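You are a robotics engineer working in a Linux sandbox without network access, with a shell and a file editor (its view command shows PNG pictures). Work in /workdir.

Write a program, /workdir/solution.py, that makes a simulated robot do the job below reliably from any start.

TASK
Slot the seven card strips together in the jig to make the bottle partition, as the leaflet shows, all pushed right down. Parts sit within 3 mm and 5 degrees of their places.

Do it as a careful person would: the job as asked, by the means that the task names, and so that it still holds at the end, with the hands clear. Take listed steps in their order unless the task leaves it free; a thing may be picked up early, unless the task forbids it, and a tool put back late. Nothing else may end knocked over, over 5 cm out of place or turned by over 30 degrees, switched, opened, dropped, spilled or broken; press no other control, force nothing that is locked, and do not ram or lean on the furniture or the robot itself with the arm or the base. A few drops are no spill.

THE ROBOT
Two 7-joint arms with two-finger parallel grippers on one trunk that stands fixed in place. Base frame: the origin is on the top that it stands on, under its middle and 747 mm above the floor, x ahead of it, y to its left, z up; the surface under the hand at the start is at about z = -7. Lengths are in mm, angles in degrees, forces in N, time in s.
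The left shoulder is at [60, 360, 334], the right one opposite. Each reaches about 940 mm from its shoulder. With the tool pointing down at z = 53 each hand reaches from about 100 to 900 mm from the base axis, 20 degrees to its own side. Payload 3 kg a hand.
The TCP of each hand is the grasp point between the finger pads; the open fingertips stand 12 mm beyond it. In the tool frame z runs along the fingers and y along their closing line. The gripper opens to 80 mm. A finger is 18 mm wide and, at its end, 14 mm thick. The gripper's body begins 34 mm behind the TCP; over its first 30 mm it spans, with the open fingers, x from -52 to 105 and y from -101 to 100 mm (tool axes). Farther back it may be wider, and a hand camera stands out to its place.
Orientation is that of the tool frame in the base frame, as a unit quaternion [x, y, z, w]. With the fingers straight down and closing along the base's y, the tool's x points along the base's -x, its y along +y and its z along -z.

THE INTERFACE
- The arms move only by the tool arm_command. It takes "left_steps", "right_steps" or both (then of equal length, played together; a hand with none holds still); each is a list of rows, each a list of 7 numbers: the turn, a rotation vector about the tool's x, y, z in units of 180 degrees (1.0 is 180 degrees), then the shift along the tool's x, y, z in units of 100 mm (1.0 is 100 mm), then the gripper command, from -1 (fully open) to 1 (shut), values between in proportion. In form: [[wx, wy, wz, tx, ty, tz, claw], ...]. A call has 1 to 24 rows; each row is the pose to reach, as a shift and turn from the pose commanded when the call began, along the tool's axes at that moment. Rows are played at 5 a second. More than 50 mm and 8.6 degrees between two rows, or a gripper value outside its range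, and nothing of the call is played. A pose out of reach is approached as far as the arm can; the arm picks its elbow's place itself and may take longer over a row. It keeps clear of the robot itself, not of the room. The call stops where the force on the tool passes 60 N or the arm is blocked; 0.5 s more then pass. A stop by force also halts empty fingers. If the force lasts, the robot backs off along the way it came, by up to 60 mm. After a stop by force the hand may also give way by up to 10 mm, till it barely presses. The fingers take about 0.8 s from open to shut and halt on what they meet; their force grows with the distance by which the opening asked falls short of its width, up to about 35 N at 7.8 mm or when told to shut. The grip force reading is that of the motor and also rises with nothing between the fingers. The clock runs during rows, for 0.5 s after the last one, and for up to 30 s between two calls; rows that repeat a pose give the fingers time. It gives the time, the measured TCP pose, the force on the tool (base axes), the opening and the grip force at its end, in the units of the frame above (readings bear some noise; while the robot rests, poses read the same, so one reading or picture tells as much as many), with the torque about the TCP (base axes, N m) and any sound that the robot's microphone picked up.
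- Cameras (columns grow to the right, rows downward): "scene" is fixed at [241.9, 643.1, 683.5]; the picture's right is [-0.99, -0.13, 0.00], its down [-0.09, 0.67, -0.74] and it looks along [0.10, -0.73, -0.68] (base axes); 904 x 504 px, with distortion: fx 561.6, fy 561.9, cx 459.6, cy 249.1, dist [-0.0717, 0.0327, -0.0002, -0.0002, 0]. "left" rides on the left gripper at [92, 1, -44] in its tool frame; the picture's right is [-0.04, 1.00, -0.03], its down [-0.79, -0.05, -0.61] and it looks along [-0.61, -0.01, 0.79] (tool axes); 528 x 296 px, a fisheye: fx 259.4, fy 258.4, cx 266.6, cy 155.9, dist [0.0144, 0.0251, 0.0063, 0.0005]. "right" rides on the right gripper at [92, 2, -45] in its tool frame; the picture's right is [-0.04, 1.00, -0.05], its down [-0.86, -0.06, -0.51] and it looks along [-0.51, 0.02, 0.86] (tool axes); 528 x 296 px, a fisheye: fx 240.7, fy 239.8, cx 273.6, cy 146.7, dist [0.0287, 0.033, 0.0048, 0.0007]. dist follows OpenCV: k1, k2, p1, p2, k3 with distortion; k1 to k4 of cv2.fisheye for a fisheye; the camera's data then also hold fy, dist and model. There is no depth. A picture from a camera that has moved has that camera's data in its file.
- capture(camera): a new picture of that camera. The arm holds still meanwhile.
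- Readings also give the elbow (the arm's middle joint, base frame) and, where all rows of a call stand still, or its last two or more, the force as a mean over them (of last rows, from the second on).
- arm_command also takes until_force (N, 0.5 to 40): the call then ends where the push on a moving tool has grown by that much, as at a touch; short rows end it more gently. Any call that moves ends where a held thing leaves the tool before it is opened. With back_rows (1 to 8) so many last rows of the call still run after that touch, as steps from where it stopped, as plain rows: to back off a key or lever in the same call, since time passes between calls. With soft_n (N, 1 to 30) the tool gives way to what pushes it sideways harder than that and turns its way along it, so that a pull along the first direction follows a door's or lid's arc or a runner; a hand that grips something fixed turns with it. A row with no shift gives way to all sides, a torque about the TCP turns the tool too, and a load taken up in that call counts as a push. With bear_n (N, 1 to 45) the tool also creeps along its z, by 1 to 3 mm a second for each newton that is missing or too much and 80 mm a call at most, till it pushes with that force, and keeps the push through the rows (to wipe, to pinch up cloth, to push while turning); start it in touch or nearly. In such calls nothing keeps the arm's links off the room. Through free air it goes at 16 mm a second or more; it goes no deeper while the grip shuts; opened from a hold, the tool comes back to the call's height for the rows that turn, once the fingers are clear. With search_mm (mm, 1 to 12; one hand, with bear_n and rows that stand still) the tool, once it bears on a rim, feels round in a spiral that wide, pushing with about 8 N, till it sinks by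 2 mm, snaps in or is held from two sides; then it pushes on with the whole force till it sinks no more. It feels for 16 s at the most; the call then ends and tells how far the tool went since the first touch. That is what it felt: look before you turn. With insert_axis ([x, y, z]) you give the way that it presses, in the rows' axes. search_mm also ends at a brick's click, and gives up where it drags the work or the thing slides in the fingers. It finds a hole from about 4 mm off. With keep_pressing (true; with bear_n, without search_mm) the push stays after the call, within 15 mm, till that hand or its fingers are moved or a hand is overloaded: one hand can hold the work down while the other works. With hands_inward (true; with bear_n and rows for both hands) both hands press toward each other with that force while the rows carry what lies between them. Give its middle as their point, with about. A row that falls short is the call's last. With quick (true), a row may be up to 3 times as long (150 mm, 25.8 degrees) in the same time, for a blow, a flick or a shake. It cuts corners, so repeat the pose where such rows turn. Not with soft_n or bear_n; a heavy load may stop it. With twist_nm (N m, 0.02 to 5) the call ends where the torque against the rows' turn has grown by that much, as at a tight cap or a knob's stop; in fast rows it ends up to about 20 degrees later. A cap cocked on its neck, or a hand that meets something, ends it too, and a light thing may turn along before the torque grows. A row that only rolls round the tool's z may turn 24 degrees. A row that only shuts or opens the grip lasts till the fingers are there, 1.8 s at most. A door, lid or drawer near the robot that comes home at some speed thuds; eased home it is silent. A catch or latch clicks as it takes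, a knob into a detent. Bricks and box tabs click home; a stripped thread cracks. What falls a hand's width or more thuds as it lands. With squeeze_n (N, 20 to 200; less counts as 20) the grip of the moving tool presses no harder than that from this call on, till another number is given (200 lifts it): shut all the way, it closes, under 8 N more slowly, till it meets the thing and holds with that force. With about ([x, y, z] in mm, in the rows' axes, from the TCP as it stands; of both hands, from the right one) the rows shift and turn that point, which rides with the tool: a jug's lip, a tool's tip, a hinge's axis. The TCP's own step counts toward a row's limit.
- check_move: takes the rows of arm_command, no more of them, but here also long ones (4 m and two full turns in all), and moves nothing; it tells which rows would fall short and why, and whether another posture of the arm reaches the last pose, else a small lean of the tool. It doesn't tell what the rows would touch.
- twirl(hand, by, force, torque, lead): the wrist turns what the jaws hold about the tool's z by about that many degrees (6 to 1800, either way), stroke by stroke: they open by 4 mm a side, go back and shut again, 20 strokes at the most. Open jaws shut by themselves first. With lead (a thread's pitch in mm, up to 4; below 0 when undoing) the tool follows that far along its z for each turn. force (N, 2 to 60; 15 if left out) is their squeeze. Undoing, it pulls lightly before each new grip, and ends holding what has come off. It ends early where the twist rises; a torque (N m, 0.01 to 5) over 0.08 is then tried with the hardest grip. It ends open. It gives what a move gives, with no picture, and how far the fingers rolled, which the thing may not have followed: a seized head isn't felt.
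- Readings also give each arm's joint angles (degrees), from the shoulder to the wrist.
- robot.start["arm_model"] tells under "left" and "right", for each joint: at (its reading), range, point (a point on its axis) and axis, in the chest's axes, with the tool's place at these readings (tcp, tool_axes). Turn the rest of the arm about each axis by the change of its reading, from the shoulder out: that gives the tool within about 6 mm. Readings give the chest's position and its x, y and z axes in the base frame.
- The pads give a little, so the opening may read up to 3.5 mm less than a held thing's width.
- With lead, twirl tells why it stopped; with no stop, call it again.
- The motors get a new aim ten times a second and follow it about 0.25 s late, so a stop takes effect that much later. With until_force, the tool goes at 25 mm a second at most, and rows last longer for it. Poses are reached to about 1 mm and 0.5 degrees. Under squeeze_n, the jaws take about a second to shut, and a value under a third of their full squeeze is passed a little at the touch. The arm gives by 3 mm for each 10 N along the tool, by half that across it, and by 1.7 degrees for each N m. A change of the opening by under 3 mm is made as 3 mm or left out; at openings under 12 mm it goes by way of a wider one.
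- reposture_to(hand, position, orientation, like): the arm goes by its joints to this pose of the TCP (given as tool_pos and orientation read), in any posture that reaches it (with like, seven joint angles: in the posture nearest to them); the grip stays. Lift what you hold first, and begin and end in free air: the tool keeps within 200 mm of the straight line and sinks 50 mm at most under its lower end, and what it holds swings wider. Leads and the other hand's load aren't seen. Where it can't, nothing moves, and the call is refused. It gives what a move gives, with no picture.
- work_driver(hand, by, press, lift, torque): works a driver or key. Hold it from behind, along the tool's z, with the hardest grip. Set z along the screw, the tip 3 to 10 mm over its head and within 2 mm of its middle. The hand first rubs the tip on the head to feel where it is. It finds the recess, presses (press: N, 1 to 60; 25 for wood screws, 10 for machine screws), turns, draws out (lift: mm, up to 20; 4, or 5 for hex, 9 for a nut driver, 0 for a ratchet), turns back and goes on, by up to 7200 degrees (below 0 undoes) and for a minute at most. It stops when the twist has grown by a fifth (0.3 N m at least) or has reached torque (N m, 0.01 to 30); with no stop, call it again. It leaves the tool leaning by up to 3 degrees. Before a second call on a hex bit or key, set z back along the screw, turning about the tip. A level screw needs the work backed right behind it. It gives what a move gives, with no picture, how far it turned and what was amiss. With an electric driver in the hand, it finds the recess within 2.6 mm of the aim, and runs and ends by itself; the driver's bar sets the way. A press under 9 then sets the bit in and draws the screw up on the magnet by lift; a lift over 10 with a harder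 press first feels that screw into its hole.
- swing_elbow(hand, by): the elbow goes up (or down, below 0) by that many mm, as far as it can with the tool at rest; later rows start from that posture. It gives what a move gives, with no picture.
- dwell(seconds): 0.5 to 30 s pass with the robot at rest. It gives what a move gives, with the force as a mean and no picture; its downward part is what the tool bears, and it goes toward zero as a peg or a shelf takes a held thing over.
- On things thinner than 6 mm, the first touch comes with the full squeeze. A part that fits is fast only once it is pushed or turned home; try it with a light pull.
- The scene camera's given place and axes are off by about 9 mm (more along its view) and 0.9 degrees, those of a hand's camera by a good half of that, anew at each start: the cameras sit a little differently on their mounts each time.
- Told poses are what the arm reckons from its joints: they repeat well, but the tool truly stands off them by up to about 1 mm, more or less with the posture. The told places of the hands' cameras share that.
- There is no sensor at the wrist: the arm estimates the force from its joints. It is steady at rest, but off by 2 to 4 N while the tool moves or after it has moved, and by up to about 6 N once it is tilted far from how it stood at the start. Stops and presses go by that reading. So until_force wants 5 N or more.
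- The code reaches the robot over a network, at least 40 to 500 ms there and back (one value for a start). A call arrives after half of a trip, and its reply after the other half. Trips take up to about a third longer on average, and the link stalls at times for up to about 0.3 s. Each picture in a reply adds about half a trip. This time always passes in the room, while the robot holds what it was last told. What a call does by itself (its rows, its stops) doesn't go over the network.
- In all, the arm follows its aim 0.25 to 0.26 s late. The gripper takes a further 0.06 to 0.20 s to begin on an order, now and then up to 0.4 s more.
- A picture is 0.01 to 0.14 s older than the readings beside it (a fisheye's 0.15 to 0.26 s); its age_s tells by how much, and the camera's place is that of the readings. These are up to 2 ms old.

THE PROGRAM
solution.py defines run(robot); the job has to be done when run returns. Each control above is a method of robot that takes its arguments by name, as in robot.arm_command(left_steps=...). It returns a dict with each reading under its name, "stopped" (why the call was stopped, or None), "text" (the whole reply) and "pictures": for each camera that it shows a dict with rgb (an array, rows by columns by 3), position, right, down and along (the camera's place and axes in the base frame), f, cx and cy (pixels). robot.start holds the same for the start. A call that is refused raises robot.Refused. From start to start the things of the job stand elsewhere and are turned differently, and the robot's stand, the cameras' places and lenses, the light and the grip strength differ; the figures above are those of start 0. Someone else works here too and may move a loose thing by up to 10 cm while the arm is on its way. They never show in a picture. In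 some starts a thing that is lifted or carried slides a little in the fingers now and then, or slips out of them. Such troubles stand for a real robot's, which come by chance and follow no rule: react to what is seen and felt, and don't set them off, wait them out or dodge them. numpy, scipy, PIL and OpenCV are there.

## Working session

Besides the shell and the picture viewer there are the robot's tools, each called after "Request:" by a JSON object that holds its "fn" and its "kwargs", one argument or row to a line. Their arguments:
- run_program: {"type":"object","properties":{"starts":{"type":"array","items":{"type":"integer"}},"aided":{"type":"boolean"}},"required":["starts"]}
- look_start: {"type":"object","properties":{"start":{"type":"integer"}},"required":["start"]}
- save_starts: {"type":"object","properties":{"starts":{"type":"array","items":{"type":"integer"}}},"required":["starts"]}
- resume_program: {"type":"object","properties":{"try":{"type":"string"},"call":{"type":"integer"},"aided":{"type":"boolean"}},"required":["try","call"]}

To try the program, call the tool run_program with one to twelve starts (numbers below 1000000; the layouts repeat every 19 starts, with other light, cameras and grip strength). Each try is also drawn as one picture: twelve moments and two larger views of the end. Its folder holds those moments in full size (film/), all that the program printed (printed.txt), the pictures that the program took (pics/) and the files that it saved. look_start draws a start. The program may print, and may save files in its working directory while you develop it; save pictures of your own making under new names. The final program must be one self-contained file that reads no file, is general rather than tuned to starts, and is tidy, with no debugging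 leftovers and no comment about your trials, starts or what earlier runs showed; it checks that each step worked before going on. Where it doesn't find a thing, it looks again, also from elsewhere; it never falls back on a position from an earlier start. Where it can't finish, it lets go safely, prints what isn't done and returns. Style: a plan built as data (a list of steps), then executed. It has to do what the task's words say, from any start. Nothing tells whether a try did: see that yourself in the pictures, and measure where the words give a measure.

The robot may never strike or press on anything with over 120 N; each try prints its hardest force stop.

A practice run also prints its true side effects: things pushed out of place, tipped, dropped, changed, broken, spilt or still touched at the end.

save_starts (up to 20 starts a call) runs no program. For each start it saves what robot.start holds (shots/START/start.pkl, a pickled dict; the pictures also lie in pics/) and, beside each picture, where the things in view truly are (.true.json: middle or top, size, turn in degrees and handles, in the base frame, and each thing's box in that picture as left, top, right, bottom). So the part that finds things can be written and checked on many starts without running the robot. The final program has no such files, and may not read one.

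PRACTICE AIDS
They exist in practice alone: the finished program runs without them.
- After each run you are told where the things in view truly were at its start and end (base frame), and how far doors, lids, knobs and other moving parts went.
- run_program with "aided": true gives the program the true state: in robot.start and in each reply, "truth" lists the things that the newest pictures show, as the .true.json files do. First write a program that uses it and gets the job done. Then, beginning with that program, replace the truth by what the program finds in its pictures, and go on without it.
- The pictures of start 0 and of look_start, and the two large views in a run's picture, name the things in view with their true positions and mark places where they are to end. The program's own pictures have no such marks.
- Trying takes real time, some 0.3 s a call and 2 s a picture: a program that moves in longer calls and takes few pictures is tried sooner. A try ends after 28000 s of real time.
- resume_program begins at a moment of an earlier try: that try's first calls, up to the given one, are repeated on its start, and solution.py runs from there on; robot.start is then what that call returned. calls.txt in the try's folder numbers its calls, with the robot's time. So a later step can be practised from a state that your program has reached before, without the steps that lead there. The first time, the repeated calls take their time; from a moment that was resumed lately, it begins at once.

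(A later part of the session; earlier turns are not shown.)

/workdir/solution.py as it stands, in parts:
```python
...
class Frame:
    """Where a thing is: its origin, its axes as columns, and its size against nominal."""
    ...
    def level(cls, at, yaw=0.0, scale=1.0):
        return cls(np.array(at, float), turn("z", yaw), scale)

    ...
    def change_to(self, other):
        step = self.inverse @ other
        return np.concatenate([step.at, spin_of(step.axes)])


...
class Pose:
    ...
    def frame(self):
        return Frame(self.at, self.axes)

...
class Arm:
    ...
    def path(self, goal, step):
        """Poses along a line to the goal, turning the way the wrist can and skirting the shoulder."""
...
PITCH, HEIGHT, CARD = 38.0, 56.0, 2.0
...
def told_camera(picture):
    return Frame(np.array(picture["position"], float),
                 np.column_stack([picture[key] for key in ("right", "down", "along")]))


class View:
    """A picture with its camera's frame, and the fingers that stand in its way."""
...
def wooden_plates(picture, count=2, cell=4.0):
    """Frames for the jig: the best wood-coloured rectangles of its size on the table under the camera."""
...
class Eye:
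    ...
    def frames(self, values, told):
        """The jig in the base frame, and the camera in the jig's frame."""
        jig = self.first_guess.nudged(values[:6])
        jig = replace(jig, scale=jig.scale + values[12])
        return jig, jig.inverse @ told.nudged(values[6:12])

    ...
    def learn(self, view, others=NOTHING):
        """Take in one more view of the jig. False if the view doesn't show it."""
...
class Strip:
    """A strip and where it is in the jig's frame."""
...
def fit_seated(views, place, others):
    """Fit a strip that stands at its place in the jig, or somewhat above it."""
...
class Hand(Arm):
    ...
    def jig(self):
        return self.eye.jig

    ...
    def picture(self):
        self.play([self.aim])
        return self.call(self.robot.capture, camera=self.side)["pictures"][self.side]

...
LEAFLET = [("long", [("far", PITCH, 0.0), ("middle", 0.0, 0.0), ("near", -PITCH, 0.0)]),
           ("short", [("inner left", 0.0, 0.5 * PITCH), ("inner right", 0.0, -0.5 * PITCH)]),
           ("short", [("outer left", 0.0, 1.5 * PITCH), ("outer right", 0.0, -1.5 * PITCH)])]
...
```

Request:
{"fn": "run_program", "kwargs": {
  "starts": [183,184,185,186,187,188,189,190,191,192,193,194]
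}}

```text
start 183: the program ran to its end; ended at 1020 s after 479 calls; force stops 0; side effects: none; picture: runs/106_start183/film.png
truly, at the start (base frame, mm): long strip middle [306.0, 235.0, 36.0], turned 0.0 degrees; long strip middle [306.0, 202.0, 36.0], turned 0.0 degrees; long strip middle [306.0, 168.0, 36.0], turned 0.0 degrees; short strip middle [308.0, -153.0, 36.0], turned 0.0 degrees; short strip middle [308.0, -186.0, 36.0], turned 0.0 degrees; short strip middle [309.0, -220.0, 36.0], turned 0.0 degrees; short strip middle [309.0, -254.0, 36.0], turned 0.0 degrees; cut board pile middle [543.0, -409.0, 19.0], turned 39.0 degrees; leaflet middle [563.0, -58.0, 138.0], turned -85.0 degrees; spine cloth roll middle [392.0, -306.0, 13.0], turned -123.0 degrees; spine cloth roll middle [534.0, 247.0, 13.0], turned 135.0 degrees; green swatch middle [388.0, 343.0, 19.0], turned -90.0 degrees; blue swatch middle [365.0, 417.0, 19.0], turned -95.0 degrees
truly, at the end (base frame, mm): long strip middle [270.0, 2.0, 40.0], turned -90.0 degrees; long strip middle [307.0, 2.0, 40.0], turned 90.0 degrees; long strip middle [345.0, 2.0, 40.0], turned 90.0 degrees; short strip middle [307.0, 21.0, 40.0], turned 1.0 degrees; short strip middle [307.0, -17.0, 40.0], turned 0.0 degrees; short strip middle [307.0, 59.0, 40.0], turned 1.0 degrees; short strip middle [308.0, -55.0, 40.0], turned 0.0 degrees; orange swatch middle [398.0, 495.0, 19.0], turned -90.0 degrees; red swatch middle [261.0, 495.0, 19.0], turned -89.0 degrees; leaflet middle [582.0, 583.0, 138.0], turned -90.0 degrees; title cover middle [204.0, 668.0, 19.0], turned -90.0 degrees; blue swatch middle [365.0, 417.0, 19.0], turned -95.0 degrees; cream swatch middle [212.0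, 418.0, 19.0], turned -90.0 degrees; binding nut middle [133.0, 534.0, 5.0], turned 84.0 degrees; green swatch middle [388.0, 343.0, 19.0], turned -90.0 degrees; purple swatch middle [247.0, 343.0, 19.0], turned -95.0 degrees
Setback: a long strip slid in the fingers.
Setback: a long strip slipped out of the fingers.
Setback: the right arm was stopped: the held thing left the tool; the commanded pose is now the measured one.
The partition is made, with all seven strips right down.

start 184: the program ran to its end; ended at 771 s after 388 calls; force stops 0; side effects: none; picture: runs/106_start184/film.png
truly, at the start (base frame, mm): 
truly, at the end (base frame, mm): long strip middle [248.0, 43.0, 33.0], turned -97.0 degrees; long strip middle [282.0, 39.0, 33.0], turned -97.0 degrees; long strip middle [318.0, 34.0, 33.0], turned -97.0 degrees; short strip middle [280.0, 21.0, 33.0], turned -7.0 degrees; short strip middle [285.0, 56.0, 33.0], turned -7.0 degrees; short strip middle [289.0, 92.0, 33.0], turned -7.0 degrees; short strip middle [276.0, -14.0, 33.0], turned -7.0 degrees; red swatch middle [272.0, 536.0, 14.0], turned -97.0 degrees; orange swatch middle [407.0, 525.0, 14.0], turned -106.0 degrees; blue swatch middle [397.0, 442.0, 14.0], turned -87.0 degrees; cream swatch middle [233.0, 455.0, 14.0], turned -81.0 degrees; binding nut middle [179.0, 623.0, 1.0], turned 23.0 degrees; leaflet middle [629.0, 580.0, 136.0], turned -97.0 degrees; purple swatch middle [226.0, 386.0, 14.0], turned -99.0 degrees; cut board pile middle [451.0, -387.0, 13.0], turned -26.0 degrees; green swatch middle [392.0, 358.0, 14.0], turned -93.0 degrees
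The partition is made, with all seven strips right down.

start 185: the program ran to its end; ended at 663 s after 343 calls; force stops 0; side effects: none; picture: runs/106_start185/film.png
truly, at the start (base frame, mm): 
truly, at the end (base frame, mm): 
The partition is made, with all seven strips right down.

start 186: the program ran to its end; ended at 694 s after 374 calls; force stops 0; side effects: none; picture: runs/106_start186/film.png
truly, at the start (base frame, mm): long strip middle [329.0, -195.0, 27.0], turned 179.0 degrees; long strip middle [329.0, -262.0, 27.0], turned -1.0 degrees; long strip middle [330.0, -162.0, 27.0], turned -1.0 degrees; short strip middle [333.0, 160.0, 27.0], turned -1.0 degrees; short strip middle [334.0, 227.0, 27.0], turned 179.0 degrees; short strip middle [329.0, -228.0, 27.0], turned -1.0 degrees; short strip middle [334.0, 193.0, 27.0], turned -1.0 degrees; leaflet middle [538.0, -56.0, 124.0], turned -91.0 degrees; spine cloth roll middle [591.0, 300.0, 4.0], turned -117.0 degrees; green swatch middle [418.0, 333.0, 11.0], turned -91.0 degrees; blue swatch middle [396.0, 406.0, 11.0], turned -79.0 degrees; orange swatch middle [431.0, 485.0, 11.0], turned -91.0 degrees; spine cloth roll middle [447.0, -320.0, 4.0], turned -80.0 degrees; purple swatch middle [259.0, 325.0, 11.0], turned -98.0 degrees; leaflet middle [617.0, 570.0, 124.0], turned -91.0 degrees; cut board pile middle [608.0, -431.0, 10.0], turned -14.0 degrees
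truly, at the end (base frame, mm): long strip middle [331.0, -7.0, 31.0], turned 89.0 degrees; long strip middle [295.0, -6.0, 31.0], turned 89.0 degrees; long strip middle [368.0, -7.0, 31.0], turned -91.0 degrees; short strip middle [332.0, 12.0, 31.0], turned -1.0 degrees; short strip middle [332.0, 49.0, 31.0], turned 179.0 degrees; short strip middle [331.0, -63.0, 31.0], turned -1.0 degrees; short strip middle [331.0, -25.0, 31.0], turned 0.0 degrees; title cover middle [240.0, 661.0, 11.0], turned -91.0 degrees; red swatch middle [267.0, 487.0, 11.0], turned -91.0 degrees; orange swatch middle [431.0, 485.0, 11.0], turned -91.0 degrees; leaflet middle [617.0, 570.0, 124.0], turned -91.0 degrees; binding nut middle [174.0, 552.0, -3.0], turned 45.0 degrees; blue swatch middle [396.0, 406.0, 11.0], turned -79.0 degrees; cream swatch middle [244.0, 411.0, 11.0], turned -91.0 degrees; green swatch middle [418.0, 333.0, 11.0], turned -91.0 degrees; purple swatch middle [259.0, 325.0, 11.0], turned -98.0 degrees
The partition is made, with all seven strips right down.

start 187: the program ran to its end; ended at 606 s after 344 calls; force stops 0; side effects: none; picture: runs/106_start187/film.png
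truly, at the start (base frame, mm): long strip middle [272.0, -282.0, 32.0], turned -8.0 degrees; long strip middle [328.0, 103.0, 32.0], turned -8.0 degrees; long strip middle [323.0, 72.0, 32.0], turned -8.0 degrees; short strip middle [333.0, 134.0, 32.0], turned -8.0 degrees; short strip middle [277.0, -251.0, 32.0], turned -8.0 degrees; short strip middle [268.0, -313.0, 32.0], turned -8.0 degrees; short strip middle [263.0, -345.0, 32.0], turned -8.0 degrees; leaflet middle [556.0, -147.0, 136.0], turned -104.0 degrees; cut board pile middle [496.0, -571.0, 60.0], turned -5.0 degrees; spine cloth roll middle [316.0, -513.0, 11.0], turned -126.0 degrees; spine cloth roll middle [625.0, 151.0, 11.0], turned -90.0 degrees; green swatch middle [430.0, 231.0, 17.0], turned -98.0 degrees
truly, at the end (base frame, mm): long strip middle [265.0, -90.0, 36.0], turned 82.0 degrees; long strip middle [299.0, -95.0, 36.0], turned -98.0 degrees; long strip middle [334.0, -100.0, 36.0], turned -98.0 degrees; short strip middle [302.0, -77.0, 36.0], turned -8.0 degrees; short strip middle [297.0, -112.0, 36.0], turned -8.0 degrees; short strip middle [307.0, -42.0, 36.0], turned -8.0 degrees; short strip middle [292.0, -147.0, 36.0], turned -8.0 degrees; cut board pile middle [496.0, -571.0, 60.0], turned -5.0 degrees; title cover middle [297.0, 579.0, 18.0], turned -98.0 degrees; spine cloth roll middle [316.0, -513.0, 11.0], turned -126.0 degrees; binding nut middle [236.0, 511.0, 4.0], turned 77.0 degrees; red swatch middle [256.0, 397.0, 17.0], turned -86.0 degrees; orange swatch middle [460.0, 391.0, 17.0], turned -110.0 degrees; cream swatch middle [269.0, 320.0, 17.0], turned -78.0 degrees; leaflet middle [657.0, 441.0, 136.0], turned -97.0 degrees; blue swatch middle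 [430.0, 308.0, 17.0], turned -98.0 degrees
The partition is made, with all seven strips right down.

start 188: the program ran to its end; ended at 634 s after 344 calls; force stops 0; side effects: none; picture: runs/106_start188/film.png
truly, at the start (base frame, mm): 
truly, at the end (base frame, mm): 
The partition is made, with all seven strips right down.

start 189: the program ran to its end; ended at 621 s after 347 calls; force stops 0; side effects: none; picture: runs/106_start189/film.png
truly, at the start (base frame, mm): long strip middle [211.0, -218.0, 24.0], turned -13.0 degrees; long strip middle [237.0, -129.0, 24.0], turned 167.0 degrees; long strip middle [230.0, -160.0, 24.0], turned -13.0 degrees; short strip middle [317.0, 220.0, 24.0], turned 167.0 degrees; short strip middle [310.0, 189.0, 24.0], turned -13.0 degrees; short strip middle [223.0, -191.0, 24.0], turned -13.0 degrees; short strip middle [324.0, 251.0, 24.0], turned -13.0 degrees; leaflet middle [502.0, -9.0, 118.0], turned -95.0 degrees; spine cloth roll middle [585.0, 287.0, 3.0], turned -122.0 degrees; cut board pile middle [454.0, -371.0, 47.0], turned 29.0 degrees; green swatch middle [429.0, 339.0, 9.0], turned -103.0 degrees; spine cloth roll middle [318.0, -323.0, 3.0], turned -150.0 degrees; blue swatch middle [423.0, 416.0, 9.0], turned -104.0 degrees; orange swatch middle [474.0, 484.0, 9.0], turned -103.0 degrees; purple swatch middle [269.0, 375.0, 9.0], turned -103.0 degrees; leaflet middle [673.0, 528.0, 118.0], turned -103.0 degrees
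truly, at the end (base frame, mm): long strip middle [238.0, 32.0, 28.0], turned 77.0 degrees; long strip middle [307.0, 16.0, 28.0], turned 77.0 degrees; long strip middle [272.0, 24.0, 28.0], turned -103.0 degrees; short strip middle [268.0, 7.0, 28.0], turned 167.0 degrees; short strip middle [276.0, 41.0, 28.0], turned -13.0 degrees; short strip middle [260.0, -28.0, 28.0], turned -13.0 degrees; short strip middle [284.0, 76.0, 28.0], turned -13.0 degrees; orange swatch middle [474.0, 484.0, 9.0], turned -103.0 degrees; cut board pile middle [454.0, -371.0, 47.0], turned 29.0 degrees; blue swatch middle [423.0, 416.0, 9.0], turned -104.0 degrees; purple swatch middle [269.0, 375.0, 9.0], turned -103.0 degrees; green swatch middle [429.0, 339.0, 9.0], turned -103.0 degrees; leaflet middle [673.0, 528.0, 118.0], turned -103.0 degrees; spine cloth roll middle [318.0, -323.0, 3.0], turned -150.0 degrees
The partition is made, with all seven strips right down.

start 190: the program ran to its end; ended at 599 s after 344 calls; force stops 0; side effects: none; picture: runs/106_start190/film.png
truly, at the start (base frame, mm): long strip middle [367.0, 263.0, 29.0], turned -14.0 degrees; long strip middle [359.0, 230.0, 29.0], turned -14.0 degrees; long strip middle [351.0, 197.0, 29.0], turned -14.0 degrees; short strip middle [274.0, -114.0, 29.0], turned -14.0 degrees; short strip middle [266.0, -147.0, 29.0], turned -14.0 degrees; short strip middle [258.0, -179.0, 29.0], turned -14.0 degrees; short strip middle [250.0, -212.0, 29.0], turned -14.0 degrees; leaflet middle [516.0, 14.0, 118.0], turned -107.0 degrees; green swatch middle [473.0, 347.0, 12.0], turned -104.0 degrees; spine cloth roll middle [673.0, 253.0, 6.0], turned -106.0 degrees; blue swatch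 middle [481.0, 424.0, 12.0], turned -104.0 degrees; spine cloth roll middle [293.0, -301.0, 6.0], turned -115.0 degrees; orange swatch middle [516.0, 502.0, 12.0], turned -106.0 degrees; leaflet middle [718.0, 534.0, 118.0], turned -102.0 degrees; purple swatch middle [300.0, 384.0, 12.0], turned -115.0 degrees; cut board pile middle [454.0, -457.0, 10.0], turned -16.0 degrees
truly, at the end (base frame, mm): long strip middle [274.0, 45.0, 33.0], turned -104.0 degrees; long strip middle [311.0, 36.0, 33.0], turned -104.0 degrees; long strip middle [348.0, 27.0, 33.0], turned -104.0 degrees; short strip middle [306.0, 17.0, 33.0], turned -14.0 degrees; short strip middle [315.0, 54.0, 33.0], turned -14.0 degrees; short strip middle [324.0, 91.0, 33.0], turned -14.0 degrees; short strip middle [297.0, -20.0, 33.0], turned -14.0 degrees; red swatch middle [360.0, 532.0, 12.0], turned -104.0 degrees; binding nut middle [297.0, 602.0, -2.0], turned 88.0 degrees; title cover middle [374.0, 707.0, 12.0], turned -104.0 degrees; cream swatch middle [310.0, 460.0, 12.0], turned -81.0 degrees; cut board pile middle [454.0, -457.0, 10.0], turned -16.0 degrees; orange swatch middle [516.0, 502.0, 12.0], turned -106.0 degrees; purple swatch middle [300.0, 384.0, 12.0], turned -115.0 degrees; blue swatch middle [481.0, 424.0, 12.0], turned -104.0 degrees; green swatch middle [473.0, 347.0, 12.0], turned -104.0 degrees
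The partition is made, with all seven strips right down.

start 191: the program ran to its end; ended at 605 s after 354 calls; force stops 0; side effects: none; picture: runs/106_start191/film.png
truly, at the start (base frame, mm): long strip middle [299.0, 264.0, 27.0], turned 3.0 degrees; long strip middle [305.0, 233.0, 27.0], turned 3.0 degrees; long strip middle [303.0, 201.0, 27.0], turned 3.0 degrees; short strip middle [321.0, -125.0, 27.0], turned 3.0 degrees; short strip middle [323.0, -156.0, 27.0], turned 3.0 degrees; short strip middle [324.0, -188.0, 27.0], turned 3.0 degrees; short strip middle [326.0, -219.0, 27.0], turned 3.0 degrees; leaflet middle [577.0, 38.0, 128.0], turned -80.0 degrees; spine cloth roll middle [572.0, 334.0, 7.0], turned -130.0 degrees; green swatch middle [373.0, 366.0, 13.0], turned -73.0 degrees; cut board pile middle [551.0, -345.0, 13.0], turned -29.0 degrees; spine cloth roll middle [388.0, -280.0, 7.0], turned -91.0 degrees; blue swatch middle [350.0, 452.0, 13.0], turned -78.0 degrees; orange swatch middle [364.0, 526.0, 13.0], turned -81.0 degrees; purple swatch middle [211.0, 369.0, 13.0], turned -87.0 degrees; leaflet middle [558.0, 628.0, 128.0], turned -87.0 degrees
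truly, at the end (base frame, mm): long strip middle [277.0, 31.0, 31.0], turned -87.0 degrees; long strip middle [312.0, 33.0, 31.0], turned -87.0 degrees; long strip middle [347.0, 35.0, 31.0], turned -87.0 degrees; short strip middle [311.0, 51.0, 31.0], turned 4.0 degrees; short strip middle [313.0, 16.0, 31.0], turned 4.0 degrees; short strip middle [309.0, 86.0, 31.0], turned 3.0 degrees; short strip middle [315.0, -20.0, 31.0], turned 3.0 degrees; orange swatch middle [364.0, 526.0, 13.0], turned -81.0 degrees; leaflet middle [558.0, 628.0, 128.0], turned -87.0 degrees; blue swatch middle [350.0, 452.0, 13.0], turned -78.0 degrees; red swatch middle [214.0, 521.0, 13.0], turned -87.0 degrees; title cover middle [176.0, 693.0, 13.0], turned -87.0 degrees; cream swatch middle [196.0, 444.0, 13.0], turned -87.0 degrees; green swatch middle [373.0, 366.0, 13.0], turned -73.0 degrees; purple swatch middle [211.0, 369.0, 13.0], turned -87.0 degrees
The partition is made, with all seven strips right down.

start 192: the program ran to its end; ended at 1143 s after 588 calls; force stops 1, the hardest at 60 N; side effects: none; picture: runs/106_start192/film.png
truly, at the start (base frame, mm): 
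truly, at the end (base frame, mm): long strip middle [310.0, 107.0, 30.0], turned -85.0 degrees; long strip middle [346.0, 110.0, 30.0], turned 95.0 degrees; long strip middle [382.0, 113.0, 30.0], turned -85.0 degrees; short strip middle [341.0, 164.0, 30.0], turned -175.0 degrees; short strip middle [344.0, 128.0, 30.0], turned 6.0 degrees; short strip middle [348.0, 92.0, 30.0], turned 5.0 degrees; short strip middle [351.0, 56.0, 30.0], turned 5.0 degrees; orange swatch middle [371.0, 607.0, 11.0], turned -84.0 degrees; blue swatch middle [379.0, 531.0, 11.0], turned -85.0 degrees; red swatch middle [223.0, 595.0, 11.0], turned -71.0 degrees; green swatch middle [388.0, 452.0, 11.0], turned -85.0 degrees; leaflet middle [567.0, 710.0, 117.0], turned -83.0 degrees; cream swatch middle [188.0, 514.0, 11.0], turned -89.0 degrees; purple swatch middle [233.0, 442.0, 11.0], turned -85.0 degrees; title cover middle [186.0, 765.0, 11.0], turned -85.0 degrees; binding nut middle [125.0, 687.0, -3.0], turned 141.0 degrees
Setback: the left arm was stopped: the held thing left the tool; the commanded pose is now the measured one.
Setback: the fingers do not hold the long strip.
Setback: the left arm was stopped: the held thing left the tool; the commanded pose is now the measured one.
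The partition is made, with all seven strips right down.

start 193: the program ran to its end; ended at 680 s after 359 calls; force stops 0; side effects: none; picture: runs/106_start193/film.png
truly, at the start (base frame, mm): long strip middle [375.0, 314.0, 34.0], turned -3.0 degrees; long strip middle [373.0, 280.0, 34.0], turned -3.0 degrees; long strip middle [371.0, 246.0, 34.0], turned -3.0 degrees; short strip middle [355.0, -74.0, 34.0], turned -3.0 degrees; short strip middle [354.0, -108.0, 34.0], turned -3.0 degrees; short strip middle [352.0, -141.0, 34.0], turned -3.0 degrees; short strip middle [350.0, -175.0, 34.0], turned -3.0 degrees; spine cloth roll middle [593.0, 350.0, 11.0], turned -103.0 degrees; green swatch middle [465.0, 407.0, 17.0], turned -85.0 degrees; blue swatch middle [456.0, 493.0, 17.0], turned -93.0 degrees; cut board pile middle [606.0, -298.0, 15.0], turned 118.0 degrees; leaflet middle [645.0, 66.0, 134.0], turned -93.0 degrees; orange swatch middle [460.0, 565.0, 17.0], turned -93.0 degrees; leaflet middle [668.0, 643.0, 134.0], turned -91.0 degrees; spine cloth roll middle [458.0, -329.0, 11.0], turned -104.0 degrees; purple swatch middle [299.0, 425.0, 17.0], turned -93.0 degrees
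truly, at the end (base frame, mm): long strip middle [326.0, 83.0, 38.0], turned -93.0 degrees; long strip middle [363.0, 81.0, 38.0], turned -93.0 degrees; long strip middle [401.0, 79.0, 38.0], turned -93.0 degrees; short strip middle [362.0, 62.0, 38.0], turned -3.0 degrees; short strip middle [364.0, 100.0, 38.0], turned -3.0 degrees; short strip middle [366.0, 137.0, 38.0], turned -3.0 degrees; short strip middle [361.0, 24.0, 38.0], turned -3.0 degrees; red swatch middle [294.0, 584.0, 17.0], turned -103.0 degrees; cream swatch middle [269.0, 501.0, 17.0], turned -91.0 degrees; orange swatch middle [460.0, 565.0, 17.0], turned -93.0 degrees; blue swatch middle [456.0, 493.0, 17.0], turned -93.0 degrees; binding nut middle [233.0, 667.0, 3.0], turned 49.0 degrees; title cover middle [298.0, 751.0, 17.0], turned -93.0 degrees; purple swatch middle [299.0, 425.0, 17.0], turned -93.0 degrees; green swatch middle [465.0, 407.0, 17.0], turned -85.0 degrees; leaflet middle [668.0, 643.0, 134.0], turned -91.0 degrees
The partition is made, with all seven strips right down.

start 194: the program ran to its end; ended at 750 s after 355 calls; force stops 0; side effects: none; picture: runs/106_start194/film.png
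truly, at the start (base frame, mm): long strip middle [339.0, 132.0, 31.0], turned 5.0 degrees; long strip middle [342.0, 100.0, 31.0], turned 5.0 degrees; long strip middle [345.0, 68.0, 31.0], turned 5.0 degrees; short strip middle [373.0, -255.0, 31.0], turned 5.0 degrees; short strip middle [376.0, -287.0, 31.0], turned 5.0 degrees; short strip middle [359.0, -321.0, 31.0], turned 5.0 degrees; short strip middle [382.0, -351.0, 31.0], turned 5.0 degrees; spine cloth roll middle [439.0, -422.0, 8.0], turned 99.0 degrees; cut board pile middle [675.0, -444.0, 55.0], turned 12.0 degrees; leaflet middle [617.0, -85.0, 131.0], turned -94.0 degrees; spine cloth roll middle [619.0, 187.0, 8.0], turned -49.0 degrees; green swatch middle [404.0, 252.0, 16.0], turned -84.0 degrees; blue swatch middle [395.0, 323.0, 16.0], turned -85.0 degrees
truly, at the end (base frame, mm): long strip middle [324.0, -101.0, 35.0], turned -85.0 degrees; long strip middle [360.0, -99.0, 35.0], turned -85.0 degrees; long strip middle [396.0, -95.0, 35.0], turned -85.0 degrees; short strip middle [358.0, -81.0, 35.0], turned 5.0 degrees; short strip middle [361.0, -117.0, 35.0], turned 5.0 degrees; short strip middle [365.0, -152.0, 35.0], turned 5.0 degrees; short strip middle [355.0, -45.0, 36.0], turned 5.0 degrees; title cover middle [203.0, 557.0, 16.0], turned -85.0 degrees; leaflet middle [587.0, 503.0, 131.0], turned -85.0 degrees; orange swatch middle [389.0, 401.0, 16.0], turned -81.0 degrees; spine cloth roll middle [439.0, -422.0, 8.0], turned 99.0 degrees; red swatch middle [246.0, 386.0, 16.0], turned -85.0 degrees; blue swatch middle [395.0, 323.0, 16.0], turned -85.0 degrees; binding nut middle [151.0, 411.0, 2.0], turned 131.0 degrees
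The partition is made, with all seven strips right down.
```

View /workdir/runs/106_start185/film.png

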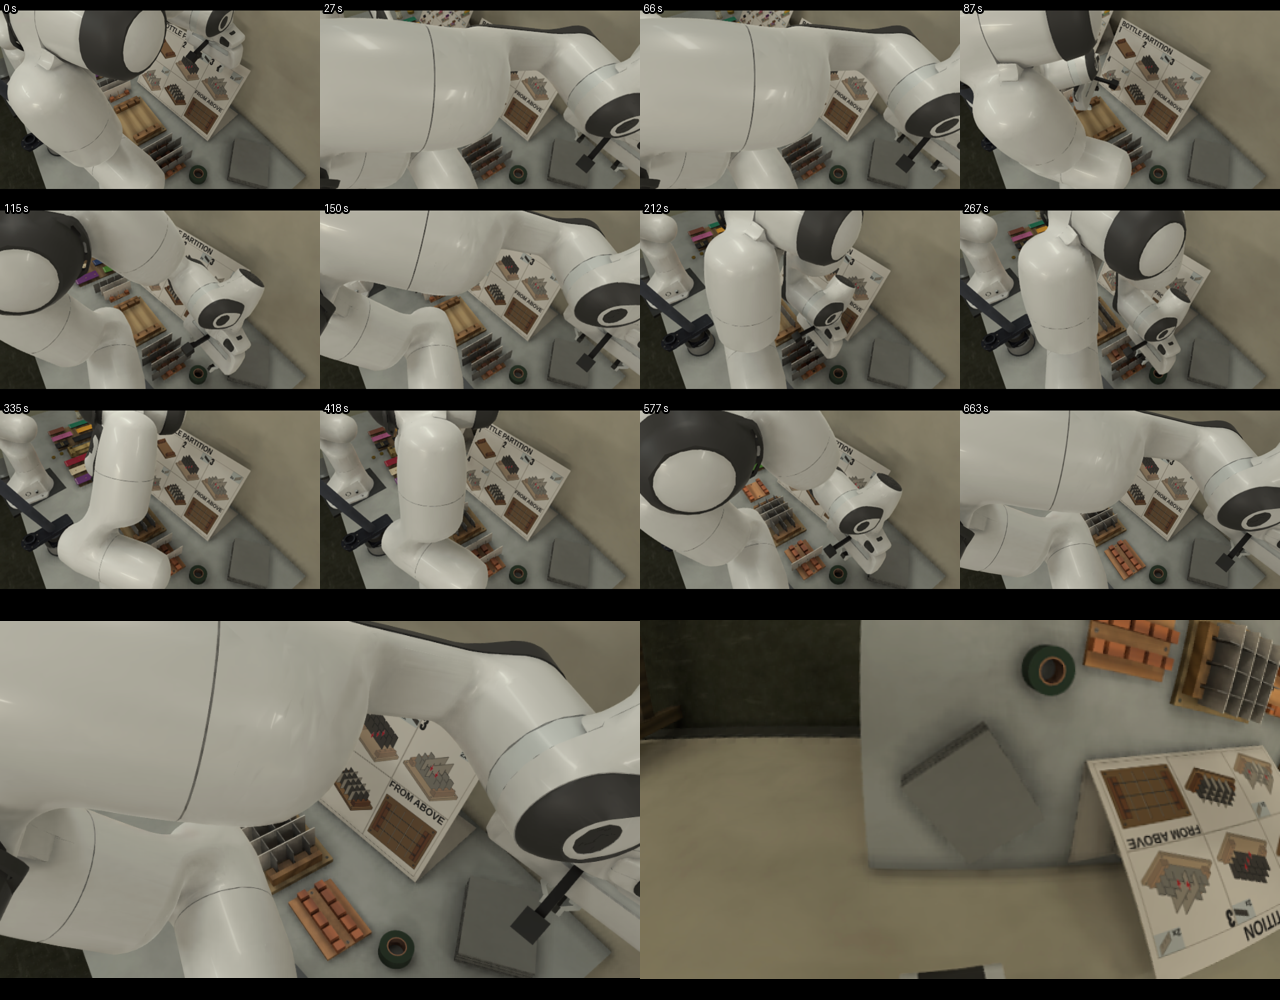

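View /workdir/runs/106_start188/film.png

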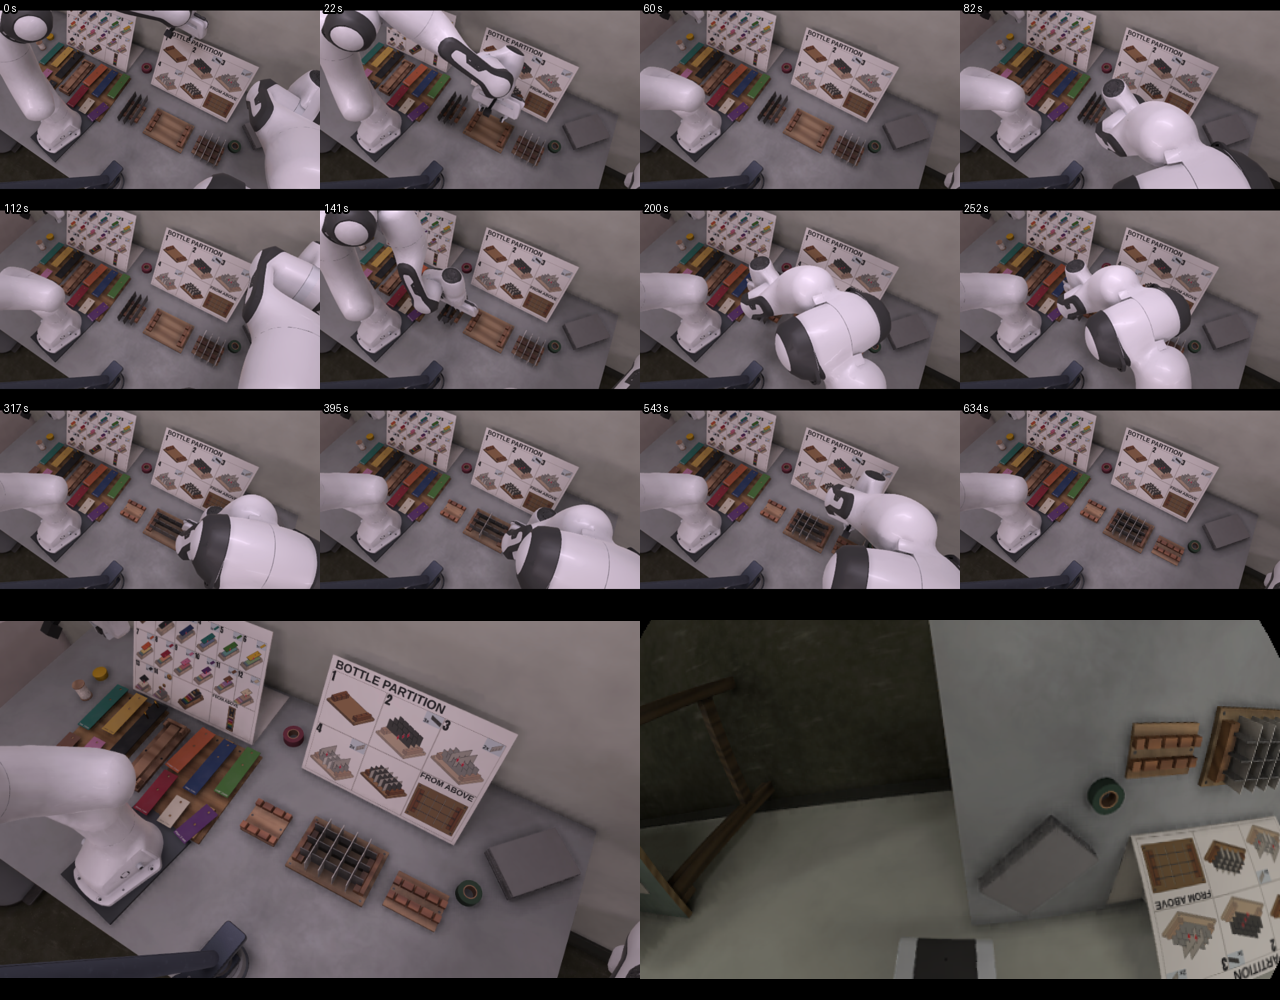

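View /workdir/runs/106_start192/film.png

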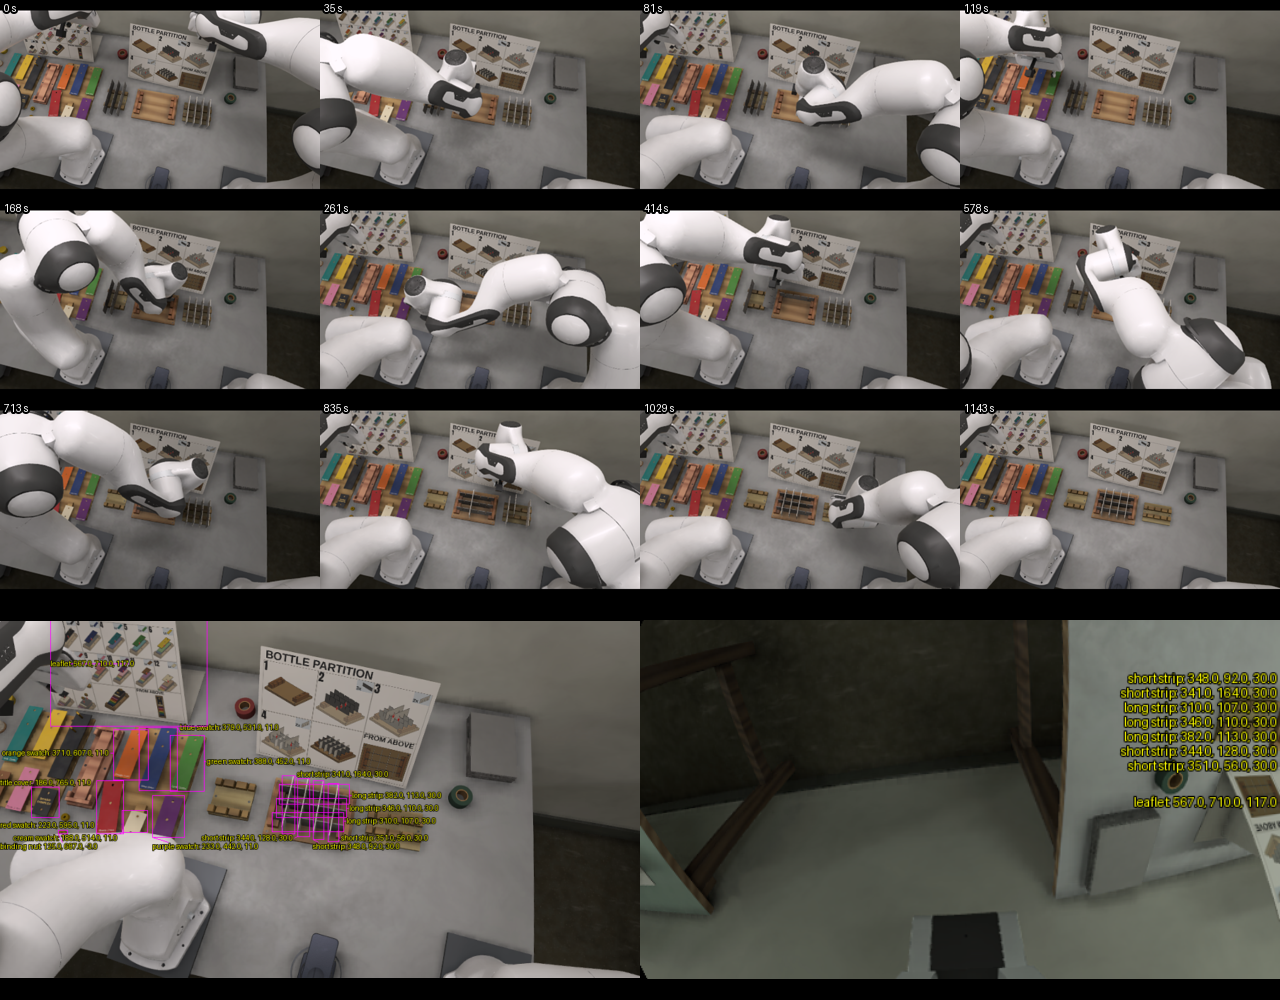

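```bash
cd /workdir && cmp solution.py old/final_b.py && echo same; ls runs/106_start192 runs/106_start192/film; head -3 runs/106_start192/calls.txt | cut -c1-300; grep -n -i "force\b\|passed\|60 N\|left the tool\|blocked" runs/106_start192/calls.txt | cut -c1-260 | head -30
```

```text
same
runs/106_start192:
calls.txt
film
film.png
pics
printed.txt
solution.py

runs/106_start192/film:
00_0s.png
01_35s.png
02_81s.png
03_119s.png
04_168s.png
05_261s.png
06_414s.png
07_578s.png
08_713s.png
09_835s.png
10_1029s.png
11_1143s.png
1 1.0 s arm_command
2 2.9 s arm_command
3 4.1 s arm_command
```

```bash
cd /workdir && cmp solution.py runs/106_start185/solution.py && echo "same as run"; for s in 185 188; do ls runs/106_start$s/pics | tail -8; done; f=$(ls runs/106_start185/pics/*.json | tail -1); cat $f | head -c 900; echo; ls dev
```

```text
same as run
347_right.json
347_right.png
383_right.json
383_right.png
386_right.json
386_right.png
389_right.json
389_right.png
345_right.json
345_right.png
383_right.json
383_right.png
387_right.json
387_right.png
390_right.json
390_right.png
{"position": [285.1, -141.5, 221.0], "right": [-0.9699, 0.2359, 0.061], "down": [0.243, 0.9555, 0.1676], "along": [-0.0188, 0.1773, -0.9839], "f": 257.8, "cx": 258.6, "cy": 139.8, "fy": 256.7, "dist": [0.0432, 0.0139, 0.002, -0.0002], "model": "fisheye", "age_s": 0.204}
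a1.py
a2.py
a3.py
a4.py
a5.py
a6.py
a7.py
a8.py
aided1.py
base.py
build.py
e1.py
e2.py
e3.py
e4.py
e5.py
e6.py
e7.py
e8.py
ed.py
f1.py
f2.py
f3.py
f4.py
g1.py
g10.py
g2.py
g3.py
g4.py
g5.py
g6.py
g7.py
g8.py
g9.py
gs.py
hook.py
j1.py
j2.py
job1.py
lib.py
mont.py
p.py
s1.py
s2.py
s3.py
slips.py
t1.py
t2.py
t3.py
t4.py
t5.py
t6.py
t7.py
tr.py
u.py
x1.py
x10.py
x11.py
x12.py
x13.py
x14.py
x15.py
x16.py
x17.py
x18.py
x19.py
x2.py
x20.py
x21.py
x3.py
x4.py
x5.py
x6.py
x7.py
x8.py
x8h.py
x9.py
```

```bash
cd /workdir && cat > dev/measure_end.py <<'E'
import sys,glob,json,numpy as np,cv2
from PIL import Image
sys.dont_write_bytecode=True
sys.path.insert(0,'.')
from solution import *
def load(f):
    p=json.load(open(f)); p['rgb']=np.array(Image.open(f[:-5]+'.png').convert('RGB')); return p
places=[Strip(k,Frame.level([x,y,HEIGHT/2],90. if k=='long' else 0.)) for k,ps in LEAFLET for _,x,y in ps]
rows=[]
for s in sys.argv[1:]:
    fs=sorted(f for f in glob.glob(f'runs/106_start{s}/pics/*.json') if 'scene' not in f)
    side=fs[-1].split('_')[-1][:-5]
    own=[f for f in fs if side in f.split('/')[-1]]
    eye=None
    for f in own[:12]:
        p=load(f)
        if eye is None:
            for e in map(Eye,wooden_plates(p)):
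                if e.learn(View(p,e.frames(e.values,told_camera(p))[1])): eye=e;break
        else: eye.learn(View(p,eye.frames(eye.values,told_camera(p))[1]))
    views=[View(p,eye.frames(eye.values,told_camera(p))[1]) for p in map(load,own[-3:])]
    print(s,side,len(eye.sightings),eye.jig.at.round(1),round(eye.jig.scale,3))
    for pl in places:
        fit=fit_seated(views,pl,[o for o in places if o is not pl])
        print('  ',pl.kind,pl.frame.change_to(fit.frame).round(1),round(fit.support,2))
    rows.append(np.hstack([v.picture['rgb'] for v in views]))
Image.fromarray(np.vstack(rows)).save('end_closeups.png')
E
python3 dev/measure_end.py 185 188
```

```text
185 right 11 [ 290.5 -109.5   10.3] 0.958
   long [ 0.3  0.3  0.6 -1.3 -0.1  0. ] 0.59
   long [ 0.5  0.2  0.4  0.6  0.1 -0.2] 0.59
   long [ 0.5 -0.8  0.4  2.  -0.2  0. ] 0.65
   short [-0.   0.4  0.3  0.1 -0.2 -0.3] 0.71
   short [-0.2  0.4  0.6 -0.1 -0.2 -0. ] 0.75
   short [ 0.3  0.6  0.5  0.3 -0.3 -0.2] 0.85
   short [ 0.7  0.2  0.1 -0.6  0.1 -0. ] 0.8
188 right 11 [341.6 -49.4   5. ] 0.925
   long [ 0.2 -0.2  0.5 -0.1  0.  -0. ] 0.89
   long [ 0.4 -0.1  0.5  0.2 -0.   0. ] 0.91
   long [ 0.4 -1.   0.5  2.  -0.1  0. ] 0.94
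   short [ 0.5  0.2  1.1 -0.1 -0.2  0.2] 0.9
   short [ 0.4  0.2  0.9  0.1 -0.3 -0.2] 0.9
   short [ 0.4  0.2  0.8 -0.1 -0.2 -0.3] 0.92
   short [ 0.9  0.4  0.4 -0.3 -0.1 -0.1] 0.96
```

View /workdir/end_closeups.png

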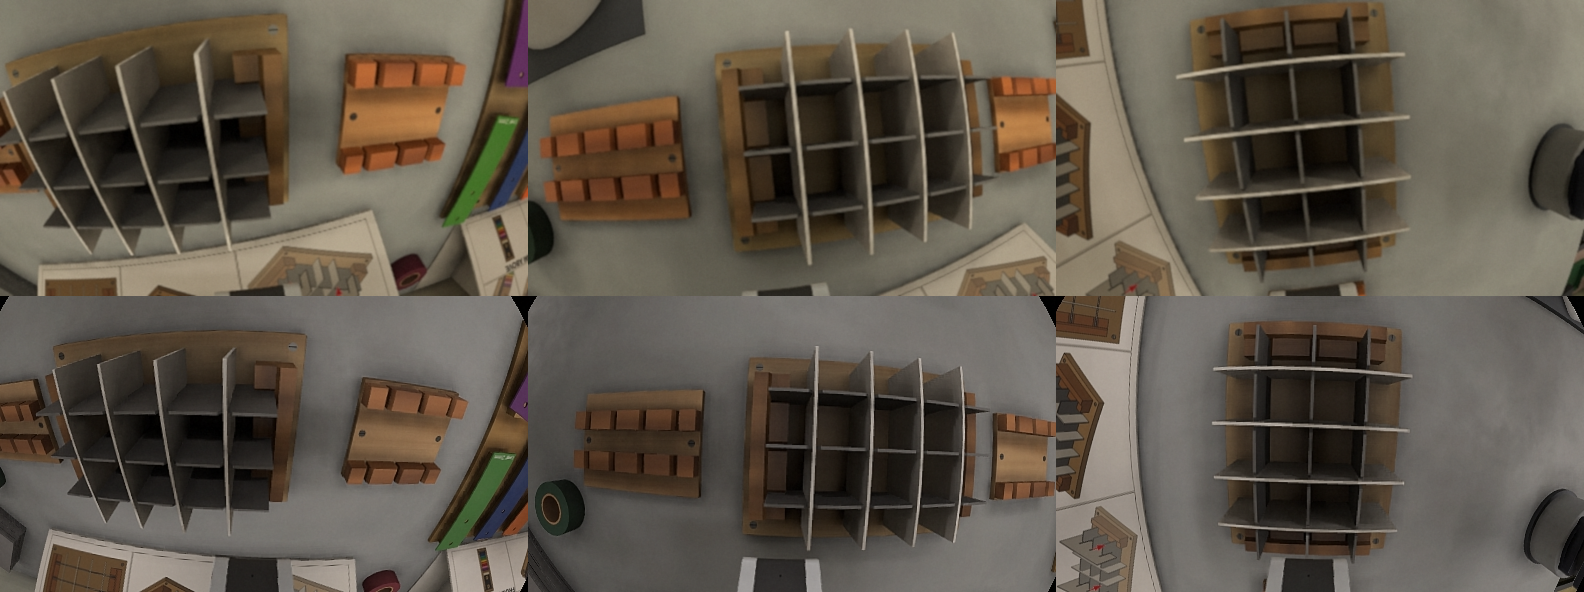

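```bash
cd /workdir && cmp solution.py runs/106_start194/solution.py && echo "solution.py is the file that was run"; cat runs/106_start183/printed.txt runs/106_start192/printed.txt
```

```text
solution.py is the file that was run
Setback: a long strip slid in the fingers.
Setback: a long strip slipped out of the fingers.
Setback: the right arm was stopped: the held thing left the tool; the commanded pose is now the measured one.
The partition is made, with all seven strips right down.
Setback: the left arm was stopped: the held thing left the tool; the commanded pose is now the measured one.
Setback: the fingers do not hold the long strip.
Setback: the left arm was stopped: the held thing left the tool; the commanded pose is now the measured one.
The partition is made, with all seven strips right down.
```

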